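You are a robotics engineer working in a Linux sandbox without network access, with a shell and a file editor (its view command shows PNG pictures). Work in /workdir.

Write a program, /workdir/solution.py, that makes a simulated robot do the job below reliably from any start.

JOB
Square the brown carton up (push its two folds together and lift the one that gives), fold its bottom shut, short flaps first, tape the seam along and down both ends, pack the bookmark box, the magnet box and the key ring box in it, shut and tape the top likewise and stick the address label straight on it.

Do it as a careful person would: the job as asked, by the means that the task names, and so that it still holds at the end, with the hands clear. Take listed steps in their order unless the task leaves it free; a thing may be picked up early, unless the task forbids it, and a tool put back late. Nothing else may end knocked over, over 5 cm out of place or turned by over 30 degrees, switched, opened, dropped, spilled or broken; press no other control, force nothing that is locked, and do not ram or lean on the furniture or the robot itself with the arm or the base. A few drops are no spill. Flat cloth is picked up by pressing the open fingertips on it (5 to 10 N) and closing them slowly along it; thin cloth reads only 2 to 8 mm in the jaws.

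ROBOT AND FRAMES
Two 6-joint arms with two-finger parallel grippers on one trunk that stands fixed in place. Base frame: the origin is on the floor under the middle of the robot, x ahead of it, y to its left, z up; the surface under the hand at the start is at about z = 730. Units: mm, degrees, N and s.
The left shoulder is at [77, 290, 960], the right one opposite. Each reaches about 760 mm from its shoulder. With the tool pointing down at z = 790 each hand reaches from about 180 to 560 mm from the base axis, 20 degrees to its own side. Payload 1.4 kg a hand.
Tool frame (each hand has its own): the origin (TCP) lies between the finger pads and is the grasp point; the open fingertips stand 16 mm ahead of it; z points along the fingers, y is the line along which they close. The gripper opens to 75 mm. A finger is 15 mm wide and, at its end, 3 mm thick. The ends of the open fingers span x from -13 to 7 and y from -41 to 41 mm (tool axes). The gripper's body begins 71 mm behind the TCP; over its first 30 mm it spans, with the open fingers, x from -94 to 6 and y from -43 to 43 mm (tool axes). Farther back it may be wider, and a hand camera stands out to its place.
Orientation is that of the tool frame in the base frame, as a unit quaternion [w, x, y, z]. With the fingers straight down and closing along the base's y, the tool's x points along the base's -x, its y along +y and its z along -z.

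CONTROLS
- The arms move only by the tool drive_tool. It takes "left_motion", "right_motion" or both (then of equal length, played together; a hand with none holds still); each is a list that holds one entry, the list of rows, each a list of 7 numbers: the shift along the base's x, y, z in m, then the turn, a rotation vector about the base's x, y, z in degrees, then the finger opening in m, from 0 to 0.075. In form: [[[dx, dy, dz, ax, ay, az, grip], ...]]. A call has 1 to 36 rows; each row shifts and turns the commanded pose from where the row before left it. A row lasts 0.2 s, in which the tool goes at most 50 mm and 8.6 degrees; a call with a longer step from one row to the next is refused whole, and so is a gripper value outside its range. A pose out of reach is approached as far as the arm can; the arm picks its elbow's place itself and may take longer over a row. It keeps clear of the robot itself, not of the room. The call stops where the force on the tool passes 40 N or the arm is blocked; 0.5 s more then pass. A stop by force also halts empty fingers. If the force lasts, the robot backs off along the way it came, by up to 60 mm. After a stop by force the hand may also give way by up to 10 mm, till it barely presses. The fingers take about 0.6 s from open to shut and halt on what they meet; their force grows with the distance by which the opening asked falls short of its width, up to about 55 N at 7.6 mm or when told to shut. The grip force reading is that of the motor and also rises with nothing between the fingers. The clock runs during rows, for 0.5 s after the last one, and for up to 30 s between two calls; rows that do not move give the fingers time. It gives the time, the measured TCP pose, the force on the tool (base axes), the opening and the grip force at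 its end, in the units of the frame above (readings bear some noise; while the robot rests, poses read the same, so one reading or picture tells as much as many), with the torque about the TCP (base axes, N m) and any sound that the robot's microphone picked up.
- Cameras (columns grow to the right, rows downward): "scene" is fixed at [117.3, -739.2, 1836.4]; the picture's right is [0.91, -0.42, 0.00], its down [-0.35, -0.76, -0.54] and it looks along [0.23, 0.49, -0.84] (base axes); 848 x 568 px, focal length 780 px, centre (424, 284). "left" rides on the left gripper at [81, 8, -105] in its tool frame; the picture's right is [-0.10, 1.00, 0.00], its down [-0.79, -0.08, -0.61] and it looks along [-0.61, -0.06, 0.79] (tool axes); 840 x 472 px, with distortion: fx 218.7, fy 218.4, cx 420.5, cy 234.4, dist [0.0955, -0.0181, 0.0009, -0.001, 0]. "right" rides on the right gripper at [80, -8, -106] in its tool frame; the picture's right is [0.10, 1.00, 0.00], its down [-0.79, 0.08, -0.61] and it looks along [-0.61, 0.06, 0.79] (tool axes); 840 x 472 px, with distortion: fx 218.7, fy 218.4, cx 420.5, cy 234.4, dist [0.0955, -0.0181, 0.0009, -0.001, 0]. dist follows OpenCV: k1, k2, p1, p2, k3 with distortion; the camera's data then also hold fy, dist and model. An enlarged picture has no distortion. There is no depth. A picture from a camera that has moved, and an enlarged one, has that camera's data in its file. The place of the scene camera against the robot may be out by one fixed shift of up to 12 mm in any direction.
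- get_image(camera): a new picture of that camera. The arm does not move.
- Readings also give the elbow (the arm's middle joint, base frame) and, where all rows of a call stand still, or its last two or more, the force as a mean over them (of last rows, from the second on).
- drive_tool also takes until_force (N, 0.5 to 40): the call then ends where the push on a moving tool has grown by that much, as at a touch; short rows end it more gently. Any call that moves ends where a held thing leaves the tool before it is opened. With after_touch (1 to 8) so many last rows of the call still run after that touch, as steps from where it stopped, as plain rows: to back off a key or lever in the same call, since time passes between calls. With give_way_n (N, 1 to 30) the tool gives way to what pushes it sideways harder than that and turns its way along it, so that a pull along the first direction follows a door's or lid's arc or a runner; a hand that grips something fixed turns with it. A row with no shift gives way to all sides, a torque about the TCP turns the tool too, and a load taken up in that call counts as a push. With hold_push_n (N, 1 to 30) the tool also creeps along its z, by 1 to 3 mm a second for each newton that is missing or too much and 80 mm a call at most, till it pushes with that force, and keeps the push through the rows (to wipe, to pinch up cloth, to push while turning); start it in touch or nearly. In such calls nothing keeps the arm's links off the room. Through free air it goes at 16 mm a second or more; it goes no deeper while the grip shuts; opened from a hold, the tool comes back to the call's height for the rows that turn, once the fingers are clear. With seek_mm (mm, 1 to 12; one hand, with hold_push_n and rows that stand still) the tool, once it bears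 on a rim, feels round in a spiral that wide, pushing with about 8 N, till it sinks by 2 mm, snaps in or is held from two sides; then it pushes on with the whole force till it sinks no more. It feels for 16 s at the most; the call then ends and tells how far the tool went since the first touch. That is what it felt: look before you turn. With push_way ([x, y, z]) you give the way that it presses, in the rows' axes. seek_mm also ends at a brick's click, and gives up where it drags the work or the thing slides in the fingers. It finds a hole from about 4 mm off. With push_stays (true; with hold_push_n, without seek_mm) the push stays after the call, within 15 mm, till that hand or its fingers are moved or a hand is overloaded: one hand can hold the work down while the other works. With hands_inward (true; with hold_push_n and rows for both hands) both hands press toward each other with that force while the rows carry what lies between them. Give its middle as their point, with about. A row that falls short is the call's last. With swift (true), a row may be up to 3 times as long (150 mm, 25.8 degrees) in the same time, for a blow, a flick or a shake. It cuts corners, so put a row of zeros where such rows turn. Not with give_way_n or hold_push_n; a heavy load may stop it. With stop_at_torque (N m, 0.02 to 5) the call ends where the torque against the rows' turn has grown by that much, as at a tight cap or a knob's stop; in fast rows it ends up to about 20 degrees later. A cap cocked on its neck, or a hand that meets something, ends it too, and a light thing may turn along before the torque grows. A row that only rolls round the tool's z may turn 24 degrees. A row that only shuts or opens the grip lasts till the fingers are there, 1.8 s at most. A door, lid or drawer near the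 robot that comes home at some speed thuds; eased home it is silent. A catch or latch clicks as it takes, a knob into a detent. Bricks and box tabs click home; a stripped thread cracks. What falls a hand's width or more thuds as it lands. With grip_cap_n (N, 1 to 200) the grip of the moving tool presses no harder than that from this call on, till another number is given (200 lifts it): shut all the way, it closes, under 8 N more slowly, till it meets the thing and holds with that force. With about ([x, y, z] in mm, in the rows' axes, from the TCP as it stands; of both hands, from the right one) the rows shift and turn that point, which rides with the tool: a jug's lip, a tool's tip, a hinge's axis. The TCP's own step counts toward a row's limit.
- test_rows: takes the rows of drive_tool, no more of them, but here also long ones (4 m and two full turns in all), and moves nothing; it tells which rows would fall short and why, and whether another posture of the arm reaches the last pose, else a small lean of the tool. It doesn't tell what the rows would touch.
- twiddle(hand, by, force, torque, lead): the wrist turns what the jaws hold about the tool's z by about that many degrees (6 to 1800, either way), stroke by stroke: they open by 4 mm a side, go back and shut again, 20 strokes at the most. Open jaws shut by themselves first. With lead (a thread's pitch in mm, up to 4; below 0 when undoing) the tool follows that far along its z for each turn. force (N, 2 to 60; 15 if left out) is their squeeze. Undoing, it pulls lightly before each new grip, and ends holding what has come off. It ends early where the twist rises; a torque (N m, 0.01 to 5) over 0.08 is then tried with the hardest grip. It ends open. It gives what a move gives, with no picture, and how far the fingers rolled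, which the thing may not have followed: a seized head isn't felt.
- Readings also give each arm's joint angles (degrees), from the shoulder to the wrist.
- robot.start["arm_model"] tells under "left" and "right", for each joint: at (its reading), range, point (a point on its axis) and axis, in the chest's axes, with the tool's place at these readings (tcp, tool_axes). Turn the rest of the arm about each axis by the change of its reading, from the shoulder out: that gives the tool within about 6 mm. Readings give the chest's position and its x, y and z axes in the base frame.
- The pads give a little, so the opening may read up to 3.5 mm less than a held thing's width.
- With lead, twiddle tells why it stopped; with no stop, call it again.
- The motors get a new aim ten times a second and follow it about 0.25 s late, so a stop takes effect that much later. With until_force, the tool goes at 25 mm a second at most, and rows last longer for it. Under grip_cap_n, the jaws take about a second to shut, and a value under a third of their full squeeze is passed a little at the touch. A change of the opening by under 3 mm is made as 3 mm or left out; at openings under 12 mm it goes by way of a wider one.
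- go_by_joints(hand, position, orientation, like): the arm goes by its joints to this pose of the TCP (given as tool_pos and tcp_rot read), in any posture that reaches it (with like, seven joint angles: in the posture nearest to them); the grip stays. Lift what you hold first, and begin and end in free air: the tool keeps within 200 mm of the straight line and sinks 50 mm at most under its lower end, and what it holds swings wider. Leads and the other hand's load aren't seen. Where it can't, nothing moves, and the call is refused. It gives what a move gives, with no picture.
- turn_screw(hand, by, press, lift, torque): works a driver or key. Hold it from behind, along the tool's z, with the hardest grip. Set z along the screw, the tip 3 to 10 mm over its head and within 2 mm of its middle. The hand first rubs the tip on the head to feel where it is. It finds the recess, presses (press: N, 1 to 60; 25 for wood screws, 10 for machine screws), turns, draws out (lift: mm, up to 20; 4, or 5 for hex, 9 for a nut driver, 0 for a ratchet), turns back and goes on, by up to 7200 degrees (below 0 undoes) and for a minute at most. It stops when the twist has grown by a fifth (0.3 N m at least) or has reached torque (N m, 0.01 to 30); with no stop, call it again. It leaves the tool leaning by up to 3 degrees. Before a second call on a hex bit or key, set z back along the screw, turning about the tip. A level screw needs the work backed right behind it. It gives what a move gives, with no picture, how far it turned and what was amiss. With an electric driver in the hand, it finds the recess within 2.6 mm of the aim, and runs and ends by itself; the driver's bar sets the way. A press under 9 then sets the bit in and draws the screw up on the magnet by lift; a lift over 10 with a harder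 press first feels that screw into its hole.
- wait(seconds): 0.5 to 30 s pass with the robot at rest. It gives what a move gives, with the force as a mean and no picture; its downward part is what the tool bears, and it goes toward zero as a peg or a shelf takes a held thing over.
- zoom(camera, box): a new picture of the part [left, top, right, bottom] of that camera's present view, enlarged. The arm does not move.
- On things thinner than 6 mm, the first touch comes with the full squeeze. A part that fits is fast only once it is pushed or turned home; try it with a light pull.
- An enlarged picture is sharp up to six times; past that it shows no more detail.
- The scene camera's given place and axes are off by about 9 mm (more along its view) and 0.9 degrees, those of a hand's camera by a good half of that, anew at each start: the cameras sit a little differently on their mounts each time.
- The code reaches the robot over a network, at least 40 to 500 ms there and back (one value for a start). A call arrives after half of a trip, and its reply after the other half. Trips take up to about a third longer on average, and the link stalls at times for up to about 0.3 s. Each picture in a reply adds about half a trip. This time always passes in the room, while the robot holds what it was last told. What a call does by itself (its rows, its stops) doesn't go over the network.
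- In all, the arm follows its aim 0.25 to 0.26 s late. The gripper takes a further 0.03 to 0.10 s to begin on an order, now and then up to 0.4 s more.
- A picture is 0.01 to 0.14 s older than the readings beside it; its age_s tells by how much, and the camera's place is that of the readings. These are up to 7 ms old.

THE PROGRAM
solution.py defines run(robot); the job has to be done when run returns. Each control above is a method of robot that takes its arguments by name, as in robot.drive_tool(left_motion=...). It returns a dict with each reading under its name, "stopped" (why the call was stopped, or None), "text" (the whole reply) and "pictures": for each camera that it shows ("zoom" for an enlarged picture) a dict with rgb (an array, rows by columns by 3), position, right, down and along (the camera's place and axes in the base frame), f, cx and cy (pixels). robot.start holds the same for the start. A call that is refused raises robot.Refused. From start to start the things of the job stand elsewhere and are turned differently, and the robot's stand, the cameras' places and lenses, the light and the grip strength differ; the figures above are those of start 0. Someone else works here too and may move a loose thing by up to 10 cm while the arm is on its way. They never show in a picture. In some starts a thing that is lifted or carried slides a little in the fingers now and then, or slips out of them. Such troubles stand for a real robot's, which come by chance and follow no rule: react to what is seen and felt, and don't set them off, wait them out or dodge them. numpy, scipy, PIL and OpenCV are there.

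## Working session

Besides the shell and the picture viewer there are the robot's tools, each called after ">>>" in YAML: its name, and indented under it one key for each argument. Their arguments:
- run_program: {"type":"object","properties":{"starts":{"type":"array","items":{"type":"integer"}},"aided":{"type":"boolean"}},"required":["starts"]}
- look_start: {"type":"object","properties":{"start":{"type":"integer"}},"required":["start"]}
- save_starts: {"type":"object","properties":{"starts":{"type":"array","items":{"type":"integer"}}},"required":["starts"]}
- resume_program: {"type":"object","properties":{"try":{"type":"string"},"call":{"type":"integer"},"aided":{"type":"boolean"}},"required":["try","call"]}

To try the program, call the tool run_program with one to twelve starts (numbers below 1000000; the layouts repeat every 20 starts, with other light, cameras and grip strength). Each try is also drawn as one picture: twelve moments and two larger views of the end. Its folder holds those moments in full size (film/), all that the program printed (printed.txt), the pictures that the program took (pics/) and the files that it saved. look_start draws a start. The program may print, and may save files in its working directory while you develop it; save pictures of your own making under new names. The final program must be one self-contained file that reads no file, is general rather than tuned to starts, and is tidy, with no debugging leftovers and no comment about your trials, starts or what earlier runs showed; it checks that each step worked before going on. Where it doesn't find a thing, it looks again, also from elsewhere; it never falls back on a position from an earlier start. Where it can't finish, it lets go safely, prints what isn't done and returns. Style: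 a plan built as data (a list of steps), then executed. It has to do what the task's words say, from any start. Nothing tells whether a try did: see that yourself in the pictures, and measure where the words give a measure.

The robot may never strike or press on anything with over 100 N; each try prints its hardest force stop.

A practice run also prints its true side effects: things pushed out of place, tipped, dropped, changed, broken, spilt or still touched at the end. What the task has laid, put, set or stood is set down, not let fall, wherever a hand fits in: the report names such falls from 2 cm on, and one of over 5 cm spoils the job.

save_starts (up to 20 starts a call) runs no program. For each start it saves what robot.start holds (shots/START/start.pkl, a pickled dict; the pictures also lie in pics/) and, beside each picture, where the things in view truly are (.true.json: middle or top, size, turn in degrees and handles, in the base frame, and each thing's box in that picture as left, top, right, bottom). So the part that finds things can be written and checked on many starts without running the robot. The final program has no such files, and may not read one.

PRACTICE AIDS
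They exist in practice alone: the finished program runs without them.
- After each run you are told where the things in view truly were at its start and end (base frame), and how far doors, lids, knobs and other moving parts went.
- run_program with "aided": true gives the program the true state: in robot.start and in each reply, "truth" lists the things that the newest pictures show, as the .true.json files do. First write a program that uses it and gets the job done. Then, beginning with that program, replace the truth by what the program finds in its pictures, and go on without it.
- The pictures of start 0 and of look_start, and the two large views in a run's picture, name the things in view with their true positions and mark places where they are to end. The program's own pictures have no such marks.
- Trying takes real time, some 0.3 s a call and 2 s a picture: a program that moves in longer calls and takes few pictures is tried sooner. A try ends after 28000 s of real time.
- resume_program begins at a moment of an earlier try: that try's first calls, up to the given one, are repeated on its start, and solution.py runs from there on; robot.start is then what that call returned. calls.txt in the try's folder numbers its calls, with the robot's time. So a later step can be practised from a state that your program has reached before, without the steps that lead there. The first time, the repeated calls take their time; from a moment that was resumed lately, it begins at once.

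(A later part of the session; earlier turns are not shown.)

```bash
cd /workdir && cat fin/g_clear.py fin/h_open.py
```

```text
# ---------------------------------------------------------------- picking things up and making room

WORK_EDGE = 85  # the carton is worked on to the right of this y
GUN_EDGE = -520  # the tape gun waits to the right of this y
GRASP_HEIGHT = 22
LEAN_LIFT = 0.6  # mm per degree, which keeps the lower finger off the table
Grasp = namedtuple("Grasp", "tilt offset flip lean rise", defaults=(0,))
Grasp.__doc__ = """How a box is taken across its width: the tool's tilt and place along it, its heading, its
lean across it, and how much higher than usual it stays."""
BOX_GRASPS = [Grasp(*values, lean) for lean in (0, 12, -12) for values in nearest_first(both_ways(10, 4), (0, 15, -15), (0, 180))]


def box_aim(box, grasp):
    """The open hand round a box."""
    height = box.floor + GRASP_HEIGHT - 0.1 * abs(grasp.tilt) + LEAN_LIFT * abs(grasp.lean) + grasp.rise
    rotation = box.rotation @ rx(grasp.lean) @ leaning(grasp.flip, grasp.tilt)
    return Aim(at_height(box.at(grasp.offset, 0, 0), height), rotation, min(75.0, box.size[1] + 18 + 0.5 * abs(grasp.lean)))


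def grasp_ease(job, hand, name, box, grasp, floor):
    aim = box_aim(box, grasp)
    least = job.rig.ease([{hand: aim}, {hand: aim.up(60)}], [name], floor)
    if box.floor < TABLE_Z + 15:
        tips = np.array([aim.point + aim.rotation @ (x, y * (aim.grip / 2 + 3), 0) for x in (-15, 3) for y in (1, -1)])
        least = min(least, gaps(tips, stacked([job.things["table"].desk()])).min())
    return least


def pick_box(job, hand, name, grasp):
    rig = job.rig
    job.approach(name, {hand: box_aim(job.things[name], grasp).up(60).gripping(75.0)})
    box = job.things[name]
    aim = box_aim(box, grasp)
    rig.move({hand: aim.up(38)})
    rig.settle(hand)
    if rig.move({hand: aim}, speed=5, touch=7):
        rig.move({hand: aim.up(60)})
        job.find(name, hand)
        raise Trouble(f"the fingers met something beside the {name}")
    rig.settle(hand)
    rig.grip([hand], 0.0, 14)
    if not -7 < rig[hand].gap() - box.size[1] < 3 + 0.5 * abs(grasp.lean):
        rig.grip([hand], aim.grip)
        rig.move({hand: aim.up(60)})
        raise Trouble(f"the {name} is not between the fingers")
    job.take(hand, name, box_aim(box, grasp._replace(lean=0)).up(LEAN_LIFT * abs(grasp.lean)), box.size[1] - 2)
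    rig.move({hand: rig[hand].aim.up(55)}, speed=12)


def set_down(job, hand, target):
    """Lowers what the hand holds onto the target's place and lets go of it."""
    rig, arm = job.rig, job.rig[hand]
    aim = arm.cargo.aim_for(target)
    rig.move({hand: aim.up(14)}, speed=12)
    arm.correct(0.85, UP)
    rig.move({hand: aim.up(6)}, speed=4)
    rig.move({hand: aim}, speed=3, grip_cap_n=14)
    opening = min(75.0, job.loads[hand].gap + (38 if isinstance(target, Gun) else 20))
    job.leave(hand, target)
    rig.grip([hand], opening)
    rig.move({hand: arm.aim.up(75)}, loose=True)


def put_back(job, hand):
    """Sets the hand's load down where it was taken from."""
    origin = job.loads[hand].origin
    job.rig.travel({hand: job.rig[hand].cargo.aim_for(origin).up(60)}, speed=30)
    set_down(job, hand, origin)


def move_box(job, hand, name, target, grasp):
    rig = job.rig
    job.park(OTHER[hand])
    pick_box(job, hand, name, grasp)
    there = box_aim(target, grasp._replace(lean=0))
    rig.travel({hand: there.up(55).gripping(0.0)}, speed=30)
    set_down(job, hand, target)
    rig.grip([hand], 75.0)
    if not job.glance(name, [hand]):
        job.find(name, hand)


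def best_move(job, hand, name, targets, enough=12):
    """The first of the targets that a box can be moved to with ease: the target and grasp, and the margin."""
    grasps = ((grasp, grasp_ease(job, hand, name, job.things[name], grasp, 2)) for grasp in BOX_GRASPS)
    grasps = list(itertools.islice(((grasp, margin) for grasp, margin in grasps if margin > 2), 30))

    def score(option, floor):
        target, (grasp, margin) = option
        return margin if margin <= floor else min(margin, grasp_ease(job, hand, name, target, grasp._replace(lean=0), floor))

    option, margin = best(itertools.product(targets, grasps), score, min(enough, max([0] + [m for _, m in grasps])))
    return option and (option[0], option[1][0]), margin


def box_places(job, name):
    """Free places for a box left of the work, the most out of the way first."""
    box, table = job.things[name], job.things["table"]
    solids, places = job.rig.solids("table", name), []
    for x, y, yaw in itertools.product(range(30, 400, 15), range(-220, 170, 12), (0, 90, 30, -30)):
        place = box.laid(table, table.at(x, y, 0), yaw)
        local = (place.outline - table.centre) @ table.rotation
        if place.floor > TABLE_Z + 15:
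            safe = local[:, 0].max() < 205 and x < 165 and local[:, 1].min() > 5 and y > 45
        else:
            safe = table.overhang(place.outline) < 12 and gaps(place.outline, stacked([table.desk()])).min() > 12
        jaws = np.array([place.at(k, side * (box.size[1] / 2 + 14), 0) for k in (-15, 15) for side in (1, -1)])
        if (safe and place.outline[:, 1].min() > WORK_EDGE + 15 and place.centre[0] > 215
                and gaps(place.outline, solids).min() > 19 and gaps(jaws, solids).min() > 10):
            places.append((max(-y, y / 2 + 60) + 0.15 * x + 0.2 * abs(yaw), place))
    places = [place for _, place in sorted(places, key=lambda entry: entry[0])][:120]
    return [place.placed(place.centre, place.yaw + flip) for place in places for flip in (0, 180)]


def staging(job, names):
    """Moves that get these boxes out of the way one after the other, or None."""
    before, moves = dict(job.things), []
    for name in names:
        move, margin = best_move(job, LEFT, name, box_places(job, name))
        if margin < 2:
            break
        moves.append((name, *move))
        job.things[name] = move[0]
    job.things.update(before)
    return moves if len(moves) == len(names) else None


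def clearing(job):
    """The fewest moves that make room for the carton."""
    in_the_way = {name for name in BOXES if job.things[name].outline[:, 1].min() < WORK_EDGE}
    for order in (order for count in range(4) for order in itertools.permutations(BOXES, count)):
        moves = staging(job, order) if in_the_way <= set(order) else None
        if moves is not None:
            return moves
    raise Trouble("there is no room to set the boxes aside")


def clear_boxes(job):
    """Sets the boxes that lie in the way of the carton aside, to the left."""
    for name, target, grasp in clearing(job):
        move_box(job, LEFT, name, target, grasp)


# -- the tape gun

def gun_aim(gun, along, tool):
    return Aim(gun.at(along, -17, 0), gun.rotation @ tool, 60.0)


def carrying_grasp(gun, along=-60, tilt=10):
    return gun_aim(gun, along, leaning(0, tilt))


def working_grasp(gun, tilt=18):
    return gun_aim(gun, -38, leaning(0, tilt, 180))


def gun_moments(aim):
    return [{RIGHT: aim}, {RIGHT: aim.up(90)}]


def pick_gun(job, grasp):
    rig = job.rig
    job.approach(GUN, {RIGHT: grasp(job.things[GUN]).up(90).gripping(75.0)})
    aim = grasp(job.things[GUN])
    rig.move({RIGHT: aim.up(45)})
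    rig.settle(RIGHT)
    if rig.move({RIGHT: aim}, speed=5, touch=7):
        rig.move({RIGHT: aim.up(90)})
        raise Trouble("the fingers met something beside the tape gun's handle")
    rig.settle(RIGHT)
    rig.grip([RIGHT], 0.0)
    if not 17 < rig[RIGHT].gap() < 26:
        rig.grip([RIGHT], aim.grip)
        rig.move({RIGHT: aim.up(90)})
        raise Trouble("the tape gun's handle is not between the fingers")
    job.take(RIGHT, GUN, rig[RIGHT].here(), rig[RIGHT].gap())


def shift_gun(job, target):
    """Carries the gun, just off the table, to another place."""
    rig, gun = job.rig, job.things[GUN]
    grasp = choose(itertools.product((-60, -85, -110), (0, 10, 20, 30, 38, -10)), lambda grasp, floor: rig.ease(
        [moment for place in (gun, target) for moment in gun_moments(carrying_grasp(place, *grasp))], [GUN], floor),
        "move the tape gun", enough=12)
    pick_gun(job, lambda place: carrying_grasp(place, *grasp))
    cargo, lifted = rig[RIGHT].cargo, rig[RIGHT].aim.up(18)
    job.gun_home = job.gun_home or job.loads[RIGHT].origin
    rig.move({RIGHT: lifted}, {RIGHT: cargo.aim_for(target).up(18)}, speed=10, turn=4)
    set_down(job, RIGHT, target)
    job.find(GUN, RIGHT)
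    if displacement(job.things[GUN], target) > 25:
        raise Trouble("the tape gun is not where it was to be set down")


def ready_gun(job):
    """Lays the gun out of the carton's way, turned so that it can be taken for taping, unless it lies so."""
    job.find(GUN, RIGHT)
    gun = job.things[GUN]

    def score(place, floor):
        moments = gun_moments(carrying_grasp(place)) + gun_moments(working_grasp(place))
        return min(job.rig.ease(moments, [GUN], floor), job.space(place, GUN, overhang=70),
                   GUN_EDGE + 25 - place.outline[:, 1].max())

    if job.gun_home is None or score(gun, 0) <= 0:
        spots = itertools.product(range(280, 480, 20), range(-700, -520, 20), (35, 45, 55))
        places = sorted((gun.placed(vec(x, y, 0), yaw) for x, y, yaw in spots), key=lambda place: displacement(gun, place))
        shift_gun(job, choose(places, score, "lay the tape gun ready"))


def return_gun(job):
    job.find(GUN, RIGHT)
    shift_gun(job, job.things[GUN].placed(job.gun_home.centre, job.gun_home.yaw))


# ---------------------------------------------------------------- opening the flat carton and standing it up

LOOSE_SHEAR = 8.5  # from here on, pushing the folds together opens the carton
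OVER_SHEAR = 133  # card springs back: so far past square is the carton bent
OPEN_SHEAR = 64  # about where it then comes to rest
DRAG_FORCE = 8


def carton_ease(job, moments, places, floor):
    """The margin of some work on the carton, which meanwhile takes up these places."""
    least = job.rig.ease(moments, [CARTON], floor)
    for place in places:
        if least > floor:
            least = min(least, job.space(place, CARTON, overhang=25))
    return least


def between(a, b, count):
    """Places on the way from one place of a thing to another, which is the last."""
    return [b.placed(a.centre + (b.centre - a.centre) * share, a.yaw + wrap(b.yaw - a.yaw) * share)
            for share in np.arange(1, count + 1) / count]


def swung(shear):
    """How far the lying carton's right fold has come from where it lay flat."""
    c, s = cos_sin(shear)
    return vec(0, 160 * (1 - c), 160 * s)


def best_tilt(job, moments, floor=-math.inf, tilts=(0, 12, 24, 36), enough=20):
    """How far a hand is best tilted forward for some moments on the carton, and the margin."""
    return best(tilts, lambda tilt, low: job.rig.ease(moments(tilt), [CARTON], max(low, floor)), enough)


def layer_hold(carton, tilt):
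    """The fingertips before the open end, from where they go in to hold the lower layer down."""
    turn = rz(carton.yaw)
    return tip_at(carton.left_fold() + turn @ (-144, -125, 0), turn @ ry(-tilt) @ leaning(-90))


def hold_moments(carton, tilt):
    return [{LEFT: layer_hold(carton, tilt).moved(rz(carton.yaw) @ shift)} for shift in ((0, 0, 5), (0, 0, 50), (20, 0, 8))]


def hold_tilt(job, carton, floor=-math.inf):
    tilt, margin = best_tilt(job, partial(hold_moments, carton), floor, (27, 21, 15, 9), 6)
    return tilt, min(margin, tilt - 5)


def fold_stop(carton, tilt):
    turn = rz(carton.yaw)
    return tip_at(carton.left_fold() + turn @ (-0.4 * tilt, 10, 0), turn @ rx(-30) @ leaning(0, tilt))


def stop_moments(carton, tilt):
    return [{LEFT: fold_stop(carton, tilt).moved(shift)} for shift in ((0, 0, 0), (0, 25, 15), (0, 0, 70))]


def fold_push(carton, tilt, shear, shift=(0, 0, 0), press=0.0):
    """The right fold between the fingertips: the upper one lies on top, the lower one pushes."""
    c, s = cos_sin(max(shear, 50))
    place = vec(0, -382 + 20 + 16.7 * c / s, 6) + swung(shear) + shift
    turn = rz(carton.yaw)
    return tip_at(carton.left_fold() + turn @ place, turn @ rx(40) @ leaning(0, tilt), 26.0, TIP + (0, 13, 0)).pushing(-press * UP)


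def fold_lift(carton, tilt):
    """The same hand just beside the flat carton, from where it hooks the right fold."""
    return fold_push(carton, tilt, FLAT_SHEAR, (-25, -14, 0))


def lift_moments(carton, tilt):
    return [{RIGHT: fold_lift(carton, tilt).moved(shift)} for shift in ((0, 0, 4), (0, -12, 60), (0, 50, 95))]


def push_moments(carton, tilt):
    return [{RIGHT: fold_push(carton, tilt, shear, shift)} for shear, shift in ((10, (0, -30, 5)), (OVER_SHEAR, (0, 0, 0)), (OPEN_SHEAR, (0, -30, 60)))]


def opening_ease(job, carton, stand, floor):
    """The margin for opening the carton where it lies, and for raising it from there to where it is to stand."""
    tips = [layer_hold(carton, 0).point, fold_stop(carton, 0).point]
    least = min(-2 * job.things["table"].overhang(tips) - 10, job.space(carton, CARTON))
    if least > floor:
        least = min(least, hold_tilt(job, carton, floor)[1])
    for moments in (lift_moments, stop_moments, push_moments):
        if least > floor:
            least = min(least, best_tilt(job, partial(moments, carton), floor)[1])
    if least > floor:
        ways = raisings(carton.sheared(OPEN_SHEAR), stand, few=True)
        least = min(least, best(ways, lambda way, low: raising_ease(job, way, max(low, floor)), least)[1])
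    return least


def drag_tip(carton, hand, depth, tilt, inward):
    point = (carton.at(depth, 80 * SIDE[hand], 52.7) if carton.upright
             else at_height(carton.at(0, 115 * SIDE[hand], depth), TABLE_Z + 7))
    return tip_at(point, leaning(-inward * SIDE[hand], tilt))


def drag(job, target):
    """Slides the flat or the shut carton over the table under two fingertips."""
    rig = job.rig

    def score(hand, touch, floor):
        moments = [{hand: drag_tip(place, hand, *touch).up(up)} for place in (job.carton, target) for up in (5, 50)]
        return rig.ease(moments, [CARTON], floor)

    def tips(place, up=0):
        return {hand: drag_tip(place, hand, *touches[hand]).up(up) for hand in HANDS}

    options = nearest_first(both_ways(45, 2), (15, 0, 30, 40, -12), (10, 45, 80))
    touches = {hand: choose(options, partial(score, hand), "slide the carton", enough=15) for hand in HANDS}
    job.approach(CARTON, tips(job.carton, 50))
    rig.move(tips(job.carton, 30))
    rig.settle(*HANDS)
    level = {hand: rig.feel_down(hand, 45, 5).point[2] for hand in HANDS}

    def pressed(place):
        return {hand: aim.up(level[hand] - aim.point[2]).pushing(-DRAG_FORCE * UP) for hand, aim in tips(place).items()}

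    rig.move(*map(pressed, [job.carton, *(slide_way(job, target) or [target])]), speed=10)
    for _ in range(2):
        for hand in HANDS:
            rig[hand].correct(0.9, UP)
        rig.move(pressed(target))
    for hand in HANDS:
        rig[hand].trim = np.zeros(6)
    job.carton = target if target.upright else target.sheared(FLAT_SHEAR)
    rig.move(tips(target), tips(target, 50))
    if not job.glance(CARTON, HANDS, spans={"x": 21, "y": 21}):
        job.find(CARTON, RIGHT)


def slide_way(job, target):
    """Places on a free way for the carton, or None."""
    tight = min(6, *(job.space(place, CARTON, overhang=90) - 2 for place in (job.carton, target)))
    for back in (0, 25, 50):
        middle = between(job.carton, target, 2)[0].varied("x", -back)
        way = between(job.carton, middle, 3) + between(middle, target, 3)
        if all(job.space(place, CARTON, overhang=90) > tight for place in way):
            return way
    return None


def lay_ready(job):
    """Slides the flat carton to where both hands can open it, unless it lies there."""
    stand = next(standing_places(job, OPEN_SHEAR))

    def score(place, floor):
        least = opening_ease(job, place, stand, max(floor, -5))
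        return least if least <= max(floor, -5) or slide_way(job, place) else -5

    for _ in range(3):
        margin = opening_ease(job, job.carton, stand, -5)
        if margin > (3 if job.carton.shear < LOOSE_SHEAR else -2):
            return
        spots = nearest_first(both_ways(8, 10), both_ways(20, 5), both_ways(4, 3))
        target = choose((job.carton.placed(vec(420 + x, -170 + y, 0), yaw) for x, y, yaw in spots), score,
                        "open the carton", enough=18, least=-2)
        if margin > max(-2, opening_ease(job, target, stand, -5) - 4):
            return
        drag(job, target)


def prise(job):
    """Loosens the flat carton's creases by lifting its right fold a little."""
    rig = job.rig
    tilts = hold_tilt(job, job.carton)[0], best_tilt(job, partial(lift_moments, job.carton))[0]

    def above(height):
        return {LEFT: layer_hold(job.carton, tilts[0]).up(height), RIGHT: fold_lift(job.carton, tilts[1]).up(height)}

    job.approach(CARTON, above(50), ["shear"])
    turn = rz(job.carton.yaw)
    rig.move(above(15))
    rig.settle(*HANDS)
    holder = rig.feel_down(LEFT, 30)
    rig.move(*({LEFT: holder.moved(turn @ shift)} for shift in ((0, 0, 7), (22, 0, 7), (24, 0, 0))), speed=4, loose=True)
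    lifter = rig.feel_down(RIGHT, 30).up(3)
    rig.move({LEFT: holder.moved(turn @ (24, 0, 2)).pushing(-12 * UP), RIGHT: lifter}, speed=4)
    for reach in (18, 25, 32, 39):
        rig.move({RIGHT: lifter.moved(turn @ (0, reach, 0))}, speed=3, loose=True)
        lag = (rig[RIGHT].aim.point - rig[RIGHT].here().point) @ turn[:, 1]
        if lag > 5:
            break
    lifter = lifter.moved(turn @ (0, reach - lag, 0))
    rig.move(*({RIGHT: lifter.moved(turn @ (swung(shear) + (-3, 10, 0)))} for shear in range(0, 36, 5)), speed=6, loose=True)
    rig.move(*({RIGHT: lifter.moved(turn @ (swung(shear) + (-3, 5, 0)))} for shear in range(30, 9, -5)), speed=8, loose=True)
    rig.move(*({RIGHT: lifter.moved(turn @ shift)} for shift in ((0, -12, 15), (0, -32, 22), (0, -38, 60))), speed=8, loose=True)
    rig.move(*({LEFT: holder.moved(turn @ shift)} for shift in ((22, 0, 7), (-5, 0, 7), (0, 0, 50))), speed=8)
    job.carton = job.carton.sheared(9)
    if not job.glance(CARTON, HANDS, spans={"shear": 6}):
        job.find(CARTON, RIGHT, spans={"shear": 6})


def push_folds(job):
    """Pushes the two folds together, lifting the right one, and bends the carton past square."""
    rig = job.rig
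    stop_tilt, tilt = (best_tilt(job, partial(moments, job.carton))[0] for moments in (stop_moments, push_moments))
    job.approach(CARTON, {LEFT: fold_stop(job.carton, stop_tilt).up(70),
                          RIGHT: fold_push(job.carton, tilt, job.carton.shear, (0, -30, 60))}, ["shear"])
    carton, first = job.carton, max(job.carton.shear, 5)
    beside = fold_push(carton, tilt, first, (0, -30, 5))
    rig.move({LEFT: fold_stop(carton, stop_tilt).up(15), RIGHT: beside.up(15)}, {RIGHT: beside})
    rig.settle(*HANDS)
    stop = rig.feel_down(LEFT, 30)
    rig.move({LEFT: stop.pushing(-3 * UP)})
    if not rig.move({RIGHT: beside.moved(rz(carton.yaw) @ (0, 58, 0))}, speed=5, touch=6):
        raise Trouble("the carton's folds are not caught between the hands")
    carton = carton.placed(carton.centre + rz(carton.yaw) @ (0, (rig[RIGHT].aim.tcp - beside.tcp) @ rz(carton.yaw)[:, 1] - 38, 0), carton.yaw)
    fold, way = partial(fold_push, carton, tilt), []
    for shear in np.linspace(first, 88, 7):
        way.append({RIGHT: fold(shear, (0, np.interp(shear, (10, 30, 88), (13, 14, 5)), np.interp(shear, (10, 30), (4, 2))))})
        rig.move(way[-1], speed=8, loose=True)
        if norm(rig[RIGHT].here().point - rig[RIGHT].aim.point) > 30:
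            rig.move(*way[::-1], {RIGHT: beside}, speed=12, loose=True)
            raise Trouble("the carton's folds do not give")
    unloaded = rig[RIGHT].read("contact_force")[2]
    rig.move({RIGHT: fold(88, (0, 5, 0), 11)}, speed=5, loose=True)
    if rig[RIGHT].read("contact_force")[2] > unloaded + 5:
        rig.move({LEFT: stop.moved((0, 12, 5))}, speed=4)
        rig.move({LEFT: stop.moved((0, 25, 15))}, {LEFT: stop.moved((0, 25, 100))}, {LEFT: stop.moved((-20, 120, 170))})
        for shear, press in ((100, 10), (111, 8), (122, 6), (OVER_SHEAR, 6), (120, 6), (105, 8), (88, 9), (75, 8)):
            rig.move({RIGHT: fold(shear, (0, 5, 0), press)}, speed=8, loose=True)
    rig.move({RIGHT: fold(OPEN_SHEAR, (0, 0, 0), 4)}, {RIGHT: fold(OPEN_SHEAR - 6, (0, -16, 10))}, speed=8, loose=True)
    rig.move({RIGHT: fold(OPEN_SHEAR, (0, -30, 60)), LEFT: rig[LEFT].aim.up(40)}, loose=True)
    job.carton = carton.sheared(OPEN_SHEAR)


def square_up(job):
    if job.carton.shear < 40:
        for _ in range(4):
            lay_ready(job)
            if job.carton.shear >= LOOSE_SHEAR:
                break
            prise(job)
        push_folds(job)
    job.find(CARTON, LEFT, ["shear"], {"shear": 30, "x": 28, "y": 42, "yaw": 12})
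    if job.carton.shear < 40:
        raise Trouble("the carton has not opened")


# -- raising it by its upper flap

RAISING = ((0, 0, 0), (10, 0, 2), (20, 0, 5), (30, 0, 10), (45, 0, 22), (60, 0.2, 30), (75, 0.6, 30), (90, 1, 20))


def standing_places(job, shear):
    """Free places for the carton to be raised to, from where both hands can take it."""
    upright = Carton(vec(0, 0, 0), np.eye(3), shear).resting()
    for x, y in nearest_first(both_ways(20, 5), both_ways(30, 3)):
        place = upright.placed(vec(380 + x, -90 + y, 0), 35)
        if carton_ease(job, [over_shorts(place), short_pinch(place)], [place], 15) > 15:
            yield place
    raise Trouble("there is no room to stand the carton")


def raising(carton, stand, along, skew, dip, side):
    """The places of a carton that is raised onto its far end, each with the aim of the hand on its upper flap."""
    start = carton.on_flap("far", 0, 48, along)
    pin = (start - carton.centre) @ carton.rotation
    end, way = stand.at(*pin), []
    for tilt, share, lift in RAISING:
        turn = rz(carton.yaw + wrap(stand.yaw - carton.yaw, -60 * (side < 0)) * share)
        place = replace(carton, rotation=turn @ ry(tilt - 90)).resting()
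        point = at_height(start + (end - start) * tilt / 90, place.at(*pin)[2] + lift)
        way.append((replace(place, centre=point - place.rotation @ pin),
                    Aim(point, turn @ ry(max(tilt, dip)) @ sideways(skew, 0, side), 0.0)))
    return way


def raisings(carton, stand, few=False):
    pinches = itertools.product(*(((20, 35), (30, 60), (-30, -60)) if few else ((20, 28, 35, 45), (30, 60, 0), (-45, -30, -65, -15))))
    return (raising(carton, stand, along, skew, dip, 1) for dip, along, skew in pinches)


def before_flap(aim):
    return aim.back(65).up(10).gripping(62.0)


def off_flap(place, aim):
    turn = rz(place.yaw)
    return Aim(aim.tcp + 37 * UP, turn @ ry(-15) @ turn.T @ aim.rotation, 40.0)


def raising_ease(job, way, floor, hand=LEFT):
    (lying, first), last = way[0], way[-1]
    moments = [{hand: before_flap(first)}, {hand: first.gripping(50.0), "at": lying}, {hand: off_flap(*last)}]
    return carton_ease(job, moments + [{hand: aim} for _, aim in way[1:]], [place for place, _ in way[3::2]], floor)


def raise_carton(job, hand, ways):
    """Stands the lying carton on its far end; ways gives the options for a carton."""
    rig = job.rig

    def chosen():
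        return choose(ways(job.carton), lambda way, floor: raising_ease(job, way, floor, hand), "stand the carton up", enough=14)

    job.park(OTHER[hand])
    job.approach(CARTON, {hand: before_flap(chosen()[0][1])}, ["shear", "far"])
    places, aims = zip(*chosen())
    rig.move({hand: aims[0].back(55).gripping(62.0)})
    rig.settle(hand)
    rig.move({hand: aims[0].gripping(62.0)}, {hand: aims[0].gripping(45.0)}, speed=15)
    rig.grip([hand], 0.0, 7)
    rig.move(*({hand: aim} for aim in aims[1:4]), speed=9)
    rig.move(*({hand: aim} for aim in aims[4:]), speed=15, grip_cap_n=30)
    rig.move({hand: aims[-1].up(-18)}, speed=4)
    job.carton = places[-1].resting()
    rig.grip([hand], 40.0)
    rig.move({hand: off_flap(places[-1], aims[-1])}, loose=True)


def stand_up(job):
    """Stands the carton on its top flaps, so that its bottom is up."""
    if not job.carton.upright:
        stands = list(itertools.islice(standing_places(job, job.carton.shear), 4))
        raise_carton(job, LEFT, lambda carton: (way for stand in stands for way in raisings(carton, stand)))
    job.find(CARTON, RIGHT, SIDES, {"x": 21, "y": 21, "yaw": 12, "shear": 12})
```

```bash
cd /workdir/dev && ./S 091 | cut -c1-220; cat T; cat hook.py
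```

```text
091_start1: last step 2 FAILED cpu 47 rej 32
    Trying to lay the tape gun ready: the tape gun can't be found.
    Trying to lay the tape gun ready: the tape gun can't be found.
    Trying to lay the tape gun ready: the tape gun can't be found.
    Trying to lay the tape gun ready: the tape gun can't be found.
091_start15: last step 9 done cpu 50 rej 4
    Trying to fold the bottom's long flaps: the long flaps are not held down.
    Trying to check the bottom's tape: tape is missing on the left end.
091_start17: last step 9 done cpu 52 rej 1
    Trying to set the boxes aside: the fingers met something beside the bookmark box.
    About to set the boxes aside: the bookmark box has moved.
091_start18: last step 3 FAILED cpu 109 rej 21
    Trying to square the carton up: the carton can't be found.
    Trying to square the carton up: the carton can't be found.
    Trying to square the carton up: the carton can't be found.
    Trying to square the carton up: the carton can't be found.
091_start19: last step 9 done cpu 46 rej 0
    About to set the boxes aside: the magnet box has moved.
    About to set the boxes aside: the magnet box has moved.
091_start3: last step 9 done cpu 52 rej 4
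091_start4: last step 4 FAILED cpu 102 rej 6
    Trying to square the carton up: the carton's folds do not give.
    Trying to square the carton up: stopped in row 4 (right hand): the force on the tool passed its limit at 48 N (the readings are from after the stop).
    Trying to stand it bottom up: there is no room to stand the carton.
    Trying to stand it bottom up: there is no room to stand the carton.
    Trying to stand it bottom up: there is no room to stand the carton.
    Trying to stand it bottom up: there is no room to stand the carton.
091_start5: last step 3 FAILED cpu 83 rej 10
    Trying to square the carton up: left hand out of reach, approached as far as the arm can: row 28 (row 28: the arm would meet the robot's body.
    Trying to square the carton up: left hand out of reach, approached as far as the arm can: row 28 (row 28: the arm would meet the robot's body.
    Trying to square the carton up: left hand out of reach, approached as far as the arm can: row 28 (row 28: the arm would meet the robot's body.
    Trying to square the carton up: left hand out of reach, approached as far as the arm can: row 28 (row 28: the arm would meet the robot's body.
#!/bin/bash
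# T RUN STEP [from] [to] : the log of one step
d=$(ls -d /workdir/runs/$1* | tail -1); awk -v s=$2 '$0 ~ "^== "s" "{p=1} p{print} $0 ~ "^== "s" (done|FAILED)"{exit}' $d/log.txt | grep -vE "${X:-(approach|park|view_from):[0-9]+/t [^>]*$|/s [^>]*$}" | sed -E "$( [ $2 -ge 17 ] && echo "s/ b:[-0-9,]+//" || echo "s/ t:[-0-9,]+\$//")" | sed -E 's/(>> )?stops so far: [0-9]+, the hardest at [0-9]+ N//; s/stopped in row//; s/ \((left|right) hand\)//; s/:[0-9]{3,4}\//\//' | sed -n "${3:-1},${4:-999}p" | cut -c1-${W:-150}


# ======================= DEV HOOKS =======================
import pickle, time, base64, zlib, traceback, copy, builtins, sys, types
np.set_printoptions(precision=1, suppress=True, linewidth=200)
_log = open('log.txt', 'w')
def log(*a): builtins.print(*a, file=_log, flush=True)
class Spy:
    def __init__(s, rb):
        s.rb, s.start, s.Refused, s.n, s.truth, s.r, s.pics = rb, rb.start, rb.Refused, 0, {}, rb.start, 0
        s.note(rb.start)
    def note(s, r):
        for t in r.get('truth', []): s.truth[t['name'].replace('brown carton ', '')] = t
    def __getattr__(s, name):
        def call(**k):
            r = getattr(s.rb, name)(**k); s.n += 1; s.note(r)
            if name in ('get_image', 'zoom'): s.pics += 1; return r
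            s.r = r
            extra = [(l if 'out of reach' in l else l.split(';')[0][:110]) for l in r['text'].split('\n') if l and not l.startswith(('stops so far', 'left_', 'right_', 'time_s', 'chest', 'left joints', 'right joints'))]
            f = sys._getframe(1); names = []
            while f:
                if f.f_code.co_name not in ('send', '<lambda>', 'run', '<module>', 'follow') and 'solution' in f.f_code.co_filename: names.append(f'{f.f_code.co_name}:{f.f_lineno}' if f.f_code.co_name not in ('move', 'travel', 'grip', 'settle', 'feel_down') else f.f_code.co_name[0])
                f = f.f_back
            hs = [h for h in HANDS if h + '_motion' in k]
            def true(h):
                q = vec(*r[h + '_joint angles'])[[0, 1, 3, 4, 5, 6]]; p, R = RIG[0][h].pose(q + RIG[0][h].model.error(q))
                if h == RIGHT and names[1:] and names[1].split(':')[0] in ('roll', 'climb'): c = RIG[0].things[CARTON]; return (p + R @ RIG[0][h].cargo.at(*GUN_ROLLER) - c.at(0, 0, 52.7)) @ c.rotation
                return p + R @ TIP
            def lag(h):
                if norm(r[h + '_contact_force']) < 7: return ''
                return ' d' + str(np.round(RIG[0][h].sent[0] + 1000 * np.sum(k[h + '_motion'][0], 0)[:3] - r[h + '_tool_pos']).astype(int).tolist())
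            log(f'#{s.n}', '/'.join([n for n in names if len(n) > 1][:1] + [n for n in names if len(n) == 1][-1:]), *[f'{h[0].upper()}{true(h).round().astype(int).tolist()} F{np.round(r[h + "_contact_force"]).astype(int).tolist()} g{r[h + "_finger_gap"]:.0f}{lag(h)}'.replace(', ', ',') for h in hs], s.state(), *(['>>'] + extra if extra else []))
            return r
        return call
    def state(s):
        T = s.truth; f = lambda n: (f'{T[n]["now"]:.0f}' if n in T else '?')
        o = (f'c{np.round(s.carton()[0]).astype(int).tolist()}'.replace(', ', ',') + ' w' + f('left wall') if 'left wall' in T else '') + ''.join(' ' + e[0] + ':' + ','.join(f(f'{a} {e} flap') for a in ('left', 'right', 'front', 'back')) for e in ('bottom', 'top') if 'left wall' in T)
        o = o.replace('-0,', '0,').replace('-0 ', '0 ')
        if o == getattr(s, 'last', None): return ''
        s.last = o; return o
    def carton(s):
        T = s.truth
        if 'right wall' in T: return ((vec(*T['left wall']['centre']) + T['right wall']['centre']) / 2,)
        return (vec(*T['left wall']['centre']),)
RIG = []; SPY = []; _views = open('views.pkl', 'wb')
_rig_init, _view_init = Rig.__init__, View.__init__
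def _ri(self, robot): _rig_init(self, robot); RIG[:] = [self]
def _vi(self, rig, hand):
    _view_init(self, rig, hand); self.number = SPY[0].pics
    pickle.dump(dict({k: v for k, v in self.__dict__.items() if k not in ('rgb', 'free_range')}, truth=dict(SPY[0].truth), call=SPY[0].n), _views); _views.flush()
Rig.__init__, View.__init__ = _ri, _vi
class Pk(pickle.Pickler):
    def persistent_id(s, o):
        if isinstance(o, Spy): return 'robot'
        if isinstance(o, View): return 'view'
        if o is _Job: return 'class _Job'
        if isinstance(o, type) and globals().get(o.__name__) is o and o.__module__ not in ('builtins', 'numpy'): return 'class ' + o.__name__
class Un(pickle.Unpickler):
    def persistent_load(s, i): return SPY[0] if i == 'robot' else None if i == 'view' else globals()[i[6:]]
def dump(o, name):
    with open(name, 'wb') as f: Pk(f).dump(o)
def undump(b):
    import io
    return Un(io.BytesIO(b)).load()
def upgrade(job):
    for k, v in dict(holding=False, sealed=False, loads={}, lost=set(), last_seen=None).items(): job.__dict__.setdefault(k, v)
    return job
_sight = Job.sight_load
def _sl(self, hand, cameras, *more):
    arm = self.rig[hand]; a = arm.cargo; name = self.loads[hand].name
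    if not globals().get('DRY'): dump(self, f'load{SPY[0].pics + len(cameras):03d}.pkl')
    try: _sight(self, hand, cameras, *more)
    finally:
        b = arm.cargo; p = GUN_ROLLER if name == GUN else vec(0, 0, 0); T = SPY[0].truth if SPY[0] else {}
        log(f'  load {name.split()[0]} p{SPY[0] and SPY[0].pics} shift{(b.at(*p) - a.at(*p)).round(1).tolist()} turn{turn_of(a.rotation.T @ b.rotation).round(1).tolist()}', truth_error(name, b.carried(arm.here()), T))
Job.sight_load = _sl
def spy(robot): SPY[:] = [Spy(robot)]; return SPY[0]
_accept = Job.accept
def truth_error(name, thing, T):
    try:
        if name == CARTON:
            W = np.array([T[n + ' wall']['centre'] for n in ('left', 'right', 'back') if n + ' wall' in T], float)
            M = np.array([thing.at(*thing.wall(s)[0]) for s in SIDES]); E = M[cdist(W, M).argmin(1)] - W
            return f'err{E.mean(0).round().astype(int).tolist()}~{np.abs(E - E.mean(0)).max():.0f} sh{thing.shear:.0f} fl{np.round(thing.flaps).astype(int).tolist()}'
        t = T[{GUN: 'teal tape gun', FEEDER: 'address label'}.get(name, name)]
        return f'err{(thing.centre - t["centre"]).round().astype(int).tolist()} {wrap(thing.yaw - t["yaw"], 0, 90):.1f}'
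    except Exception as e: return '?'
def _acc(self, name, fit, *a):
    ok = _accept(self, name, fit, *a); t = fit.thing
    log(f'  see {name.split()[0]} p{SPY[0].pics} m{fit.match:.2f}/{fit.seen} {t.centre.round().astype(int).tolist()} y{t.yaw:.0f} {truth_error(name, t, SPY[0].truth)}'.replace(', ', ','), '' if ok else 'REJECTED')
    if not globals().get('DRY'): dump(dict(name=name, fit=fit, things=self.things, pics=SPY[0].pics, models={h: self.rig[h].model for h in HANDS}), f'fit{SPY[0].pics:03d}.pkl') if SPY[0].pics > 25 or RESUME else None
    return ok
Job.accept = _acc
RESUME = globals().get('RESUME'); STOP = globals().get('STOP', 999); TRIES = globals().get('DEV_TRIES', TRIES)
def print(*a): log('PRINT', *a)
_attempt, _run, _Job = attempt, run, Job
def attempt(job, step):
    if job.rig.heard: log('HEARD', *job.rig.heard); job.rig.heard.clear()
    k = [id(s) for s in PLAN].index(id(step)); first = RESUME[0] if RESUME else 0
    if k < first or k > STOP: return True
    t = time.process_time(); log(f'== {k} {step.words}')
    try: ok = _attempt(job, step)
    except Exception: log(traceback.format_exc()[-900:]); raise
    log(f'== {k} {"done" if ok else "FAILED"} call {SPY[0].n + (RESUME[2] if RESUME else 0)} cpu {time.process_time() - t:.0f}')
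    if ok: dump(job, f'state{k + 1:02d}_{SPY[0].n + (RESUME[2] if RESUME else 0)}.pkl')
    return ok
def run(robot):
    global Job
    robot = spy(robot)
    if RESUME:
        job = undump(zlib.decompress(base64.b64decode(RESUME[1]))); RIG[:] = [job.rig]; Job = lambda robot: job; upgrade(job)
        if globals().get('PATCH'): PATCH(job)
    _run(robot)
```

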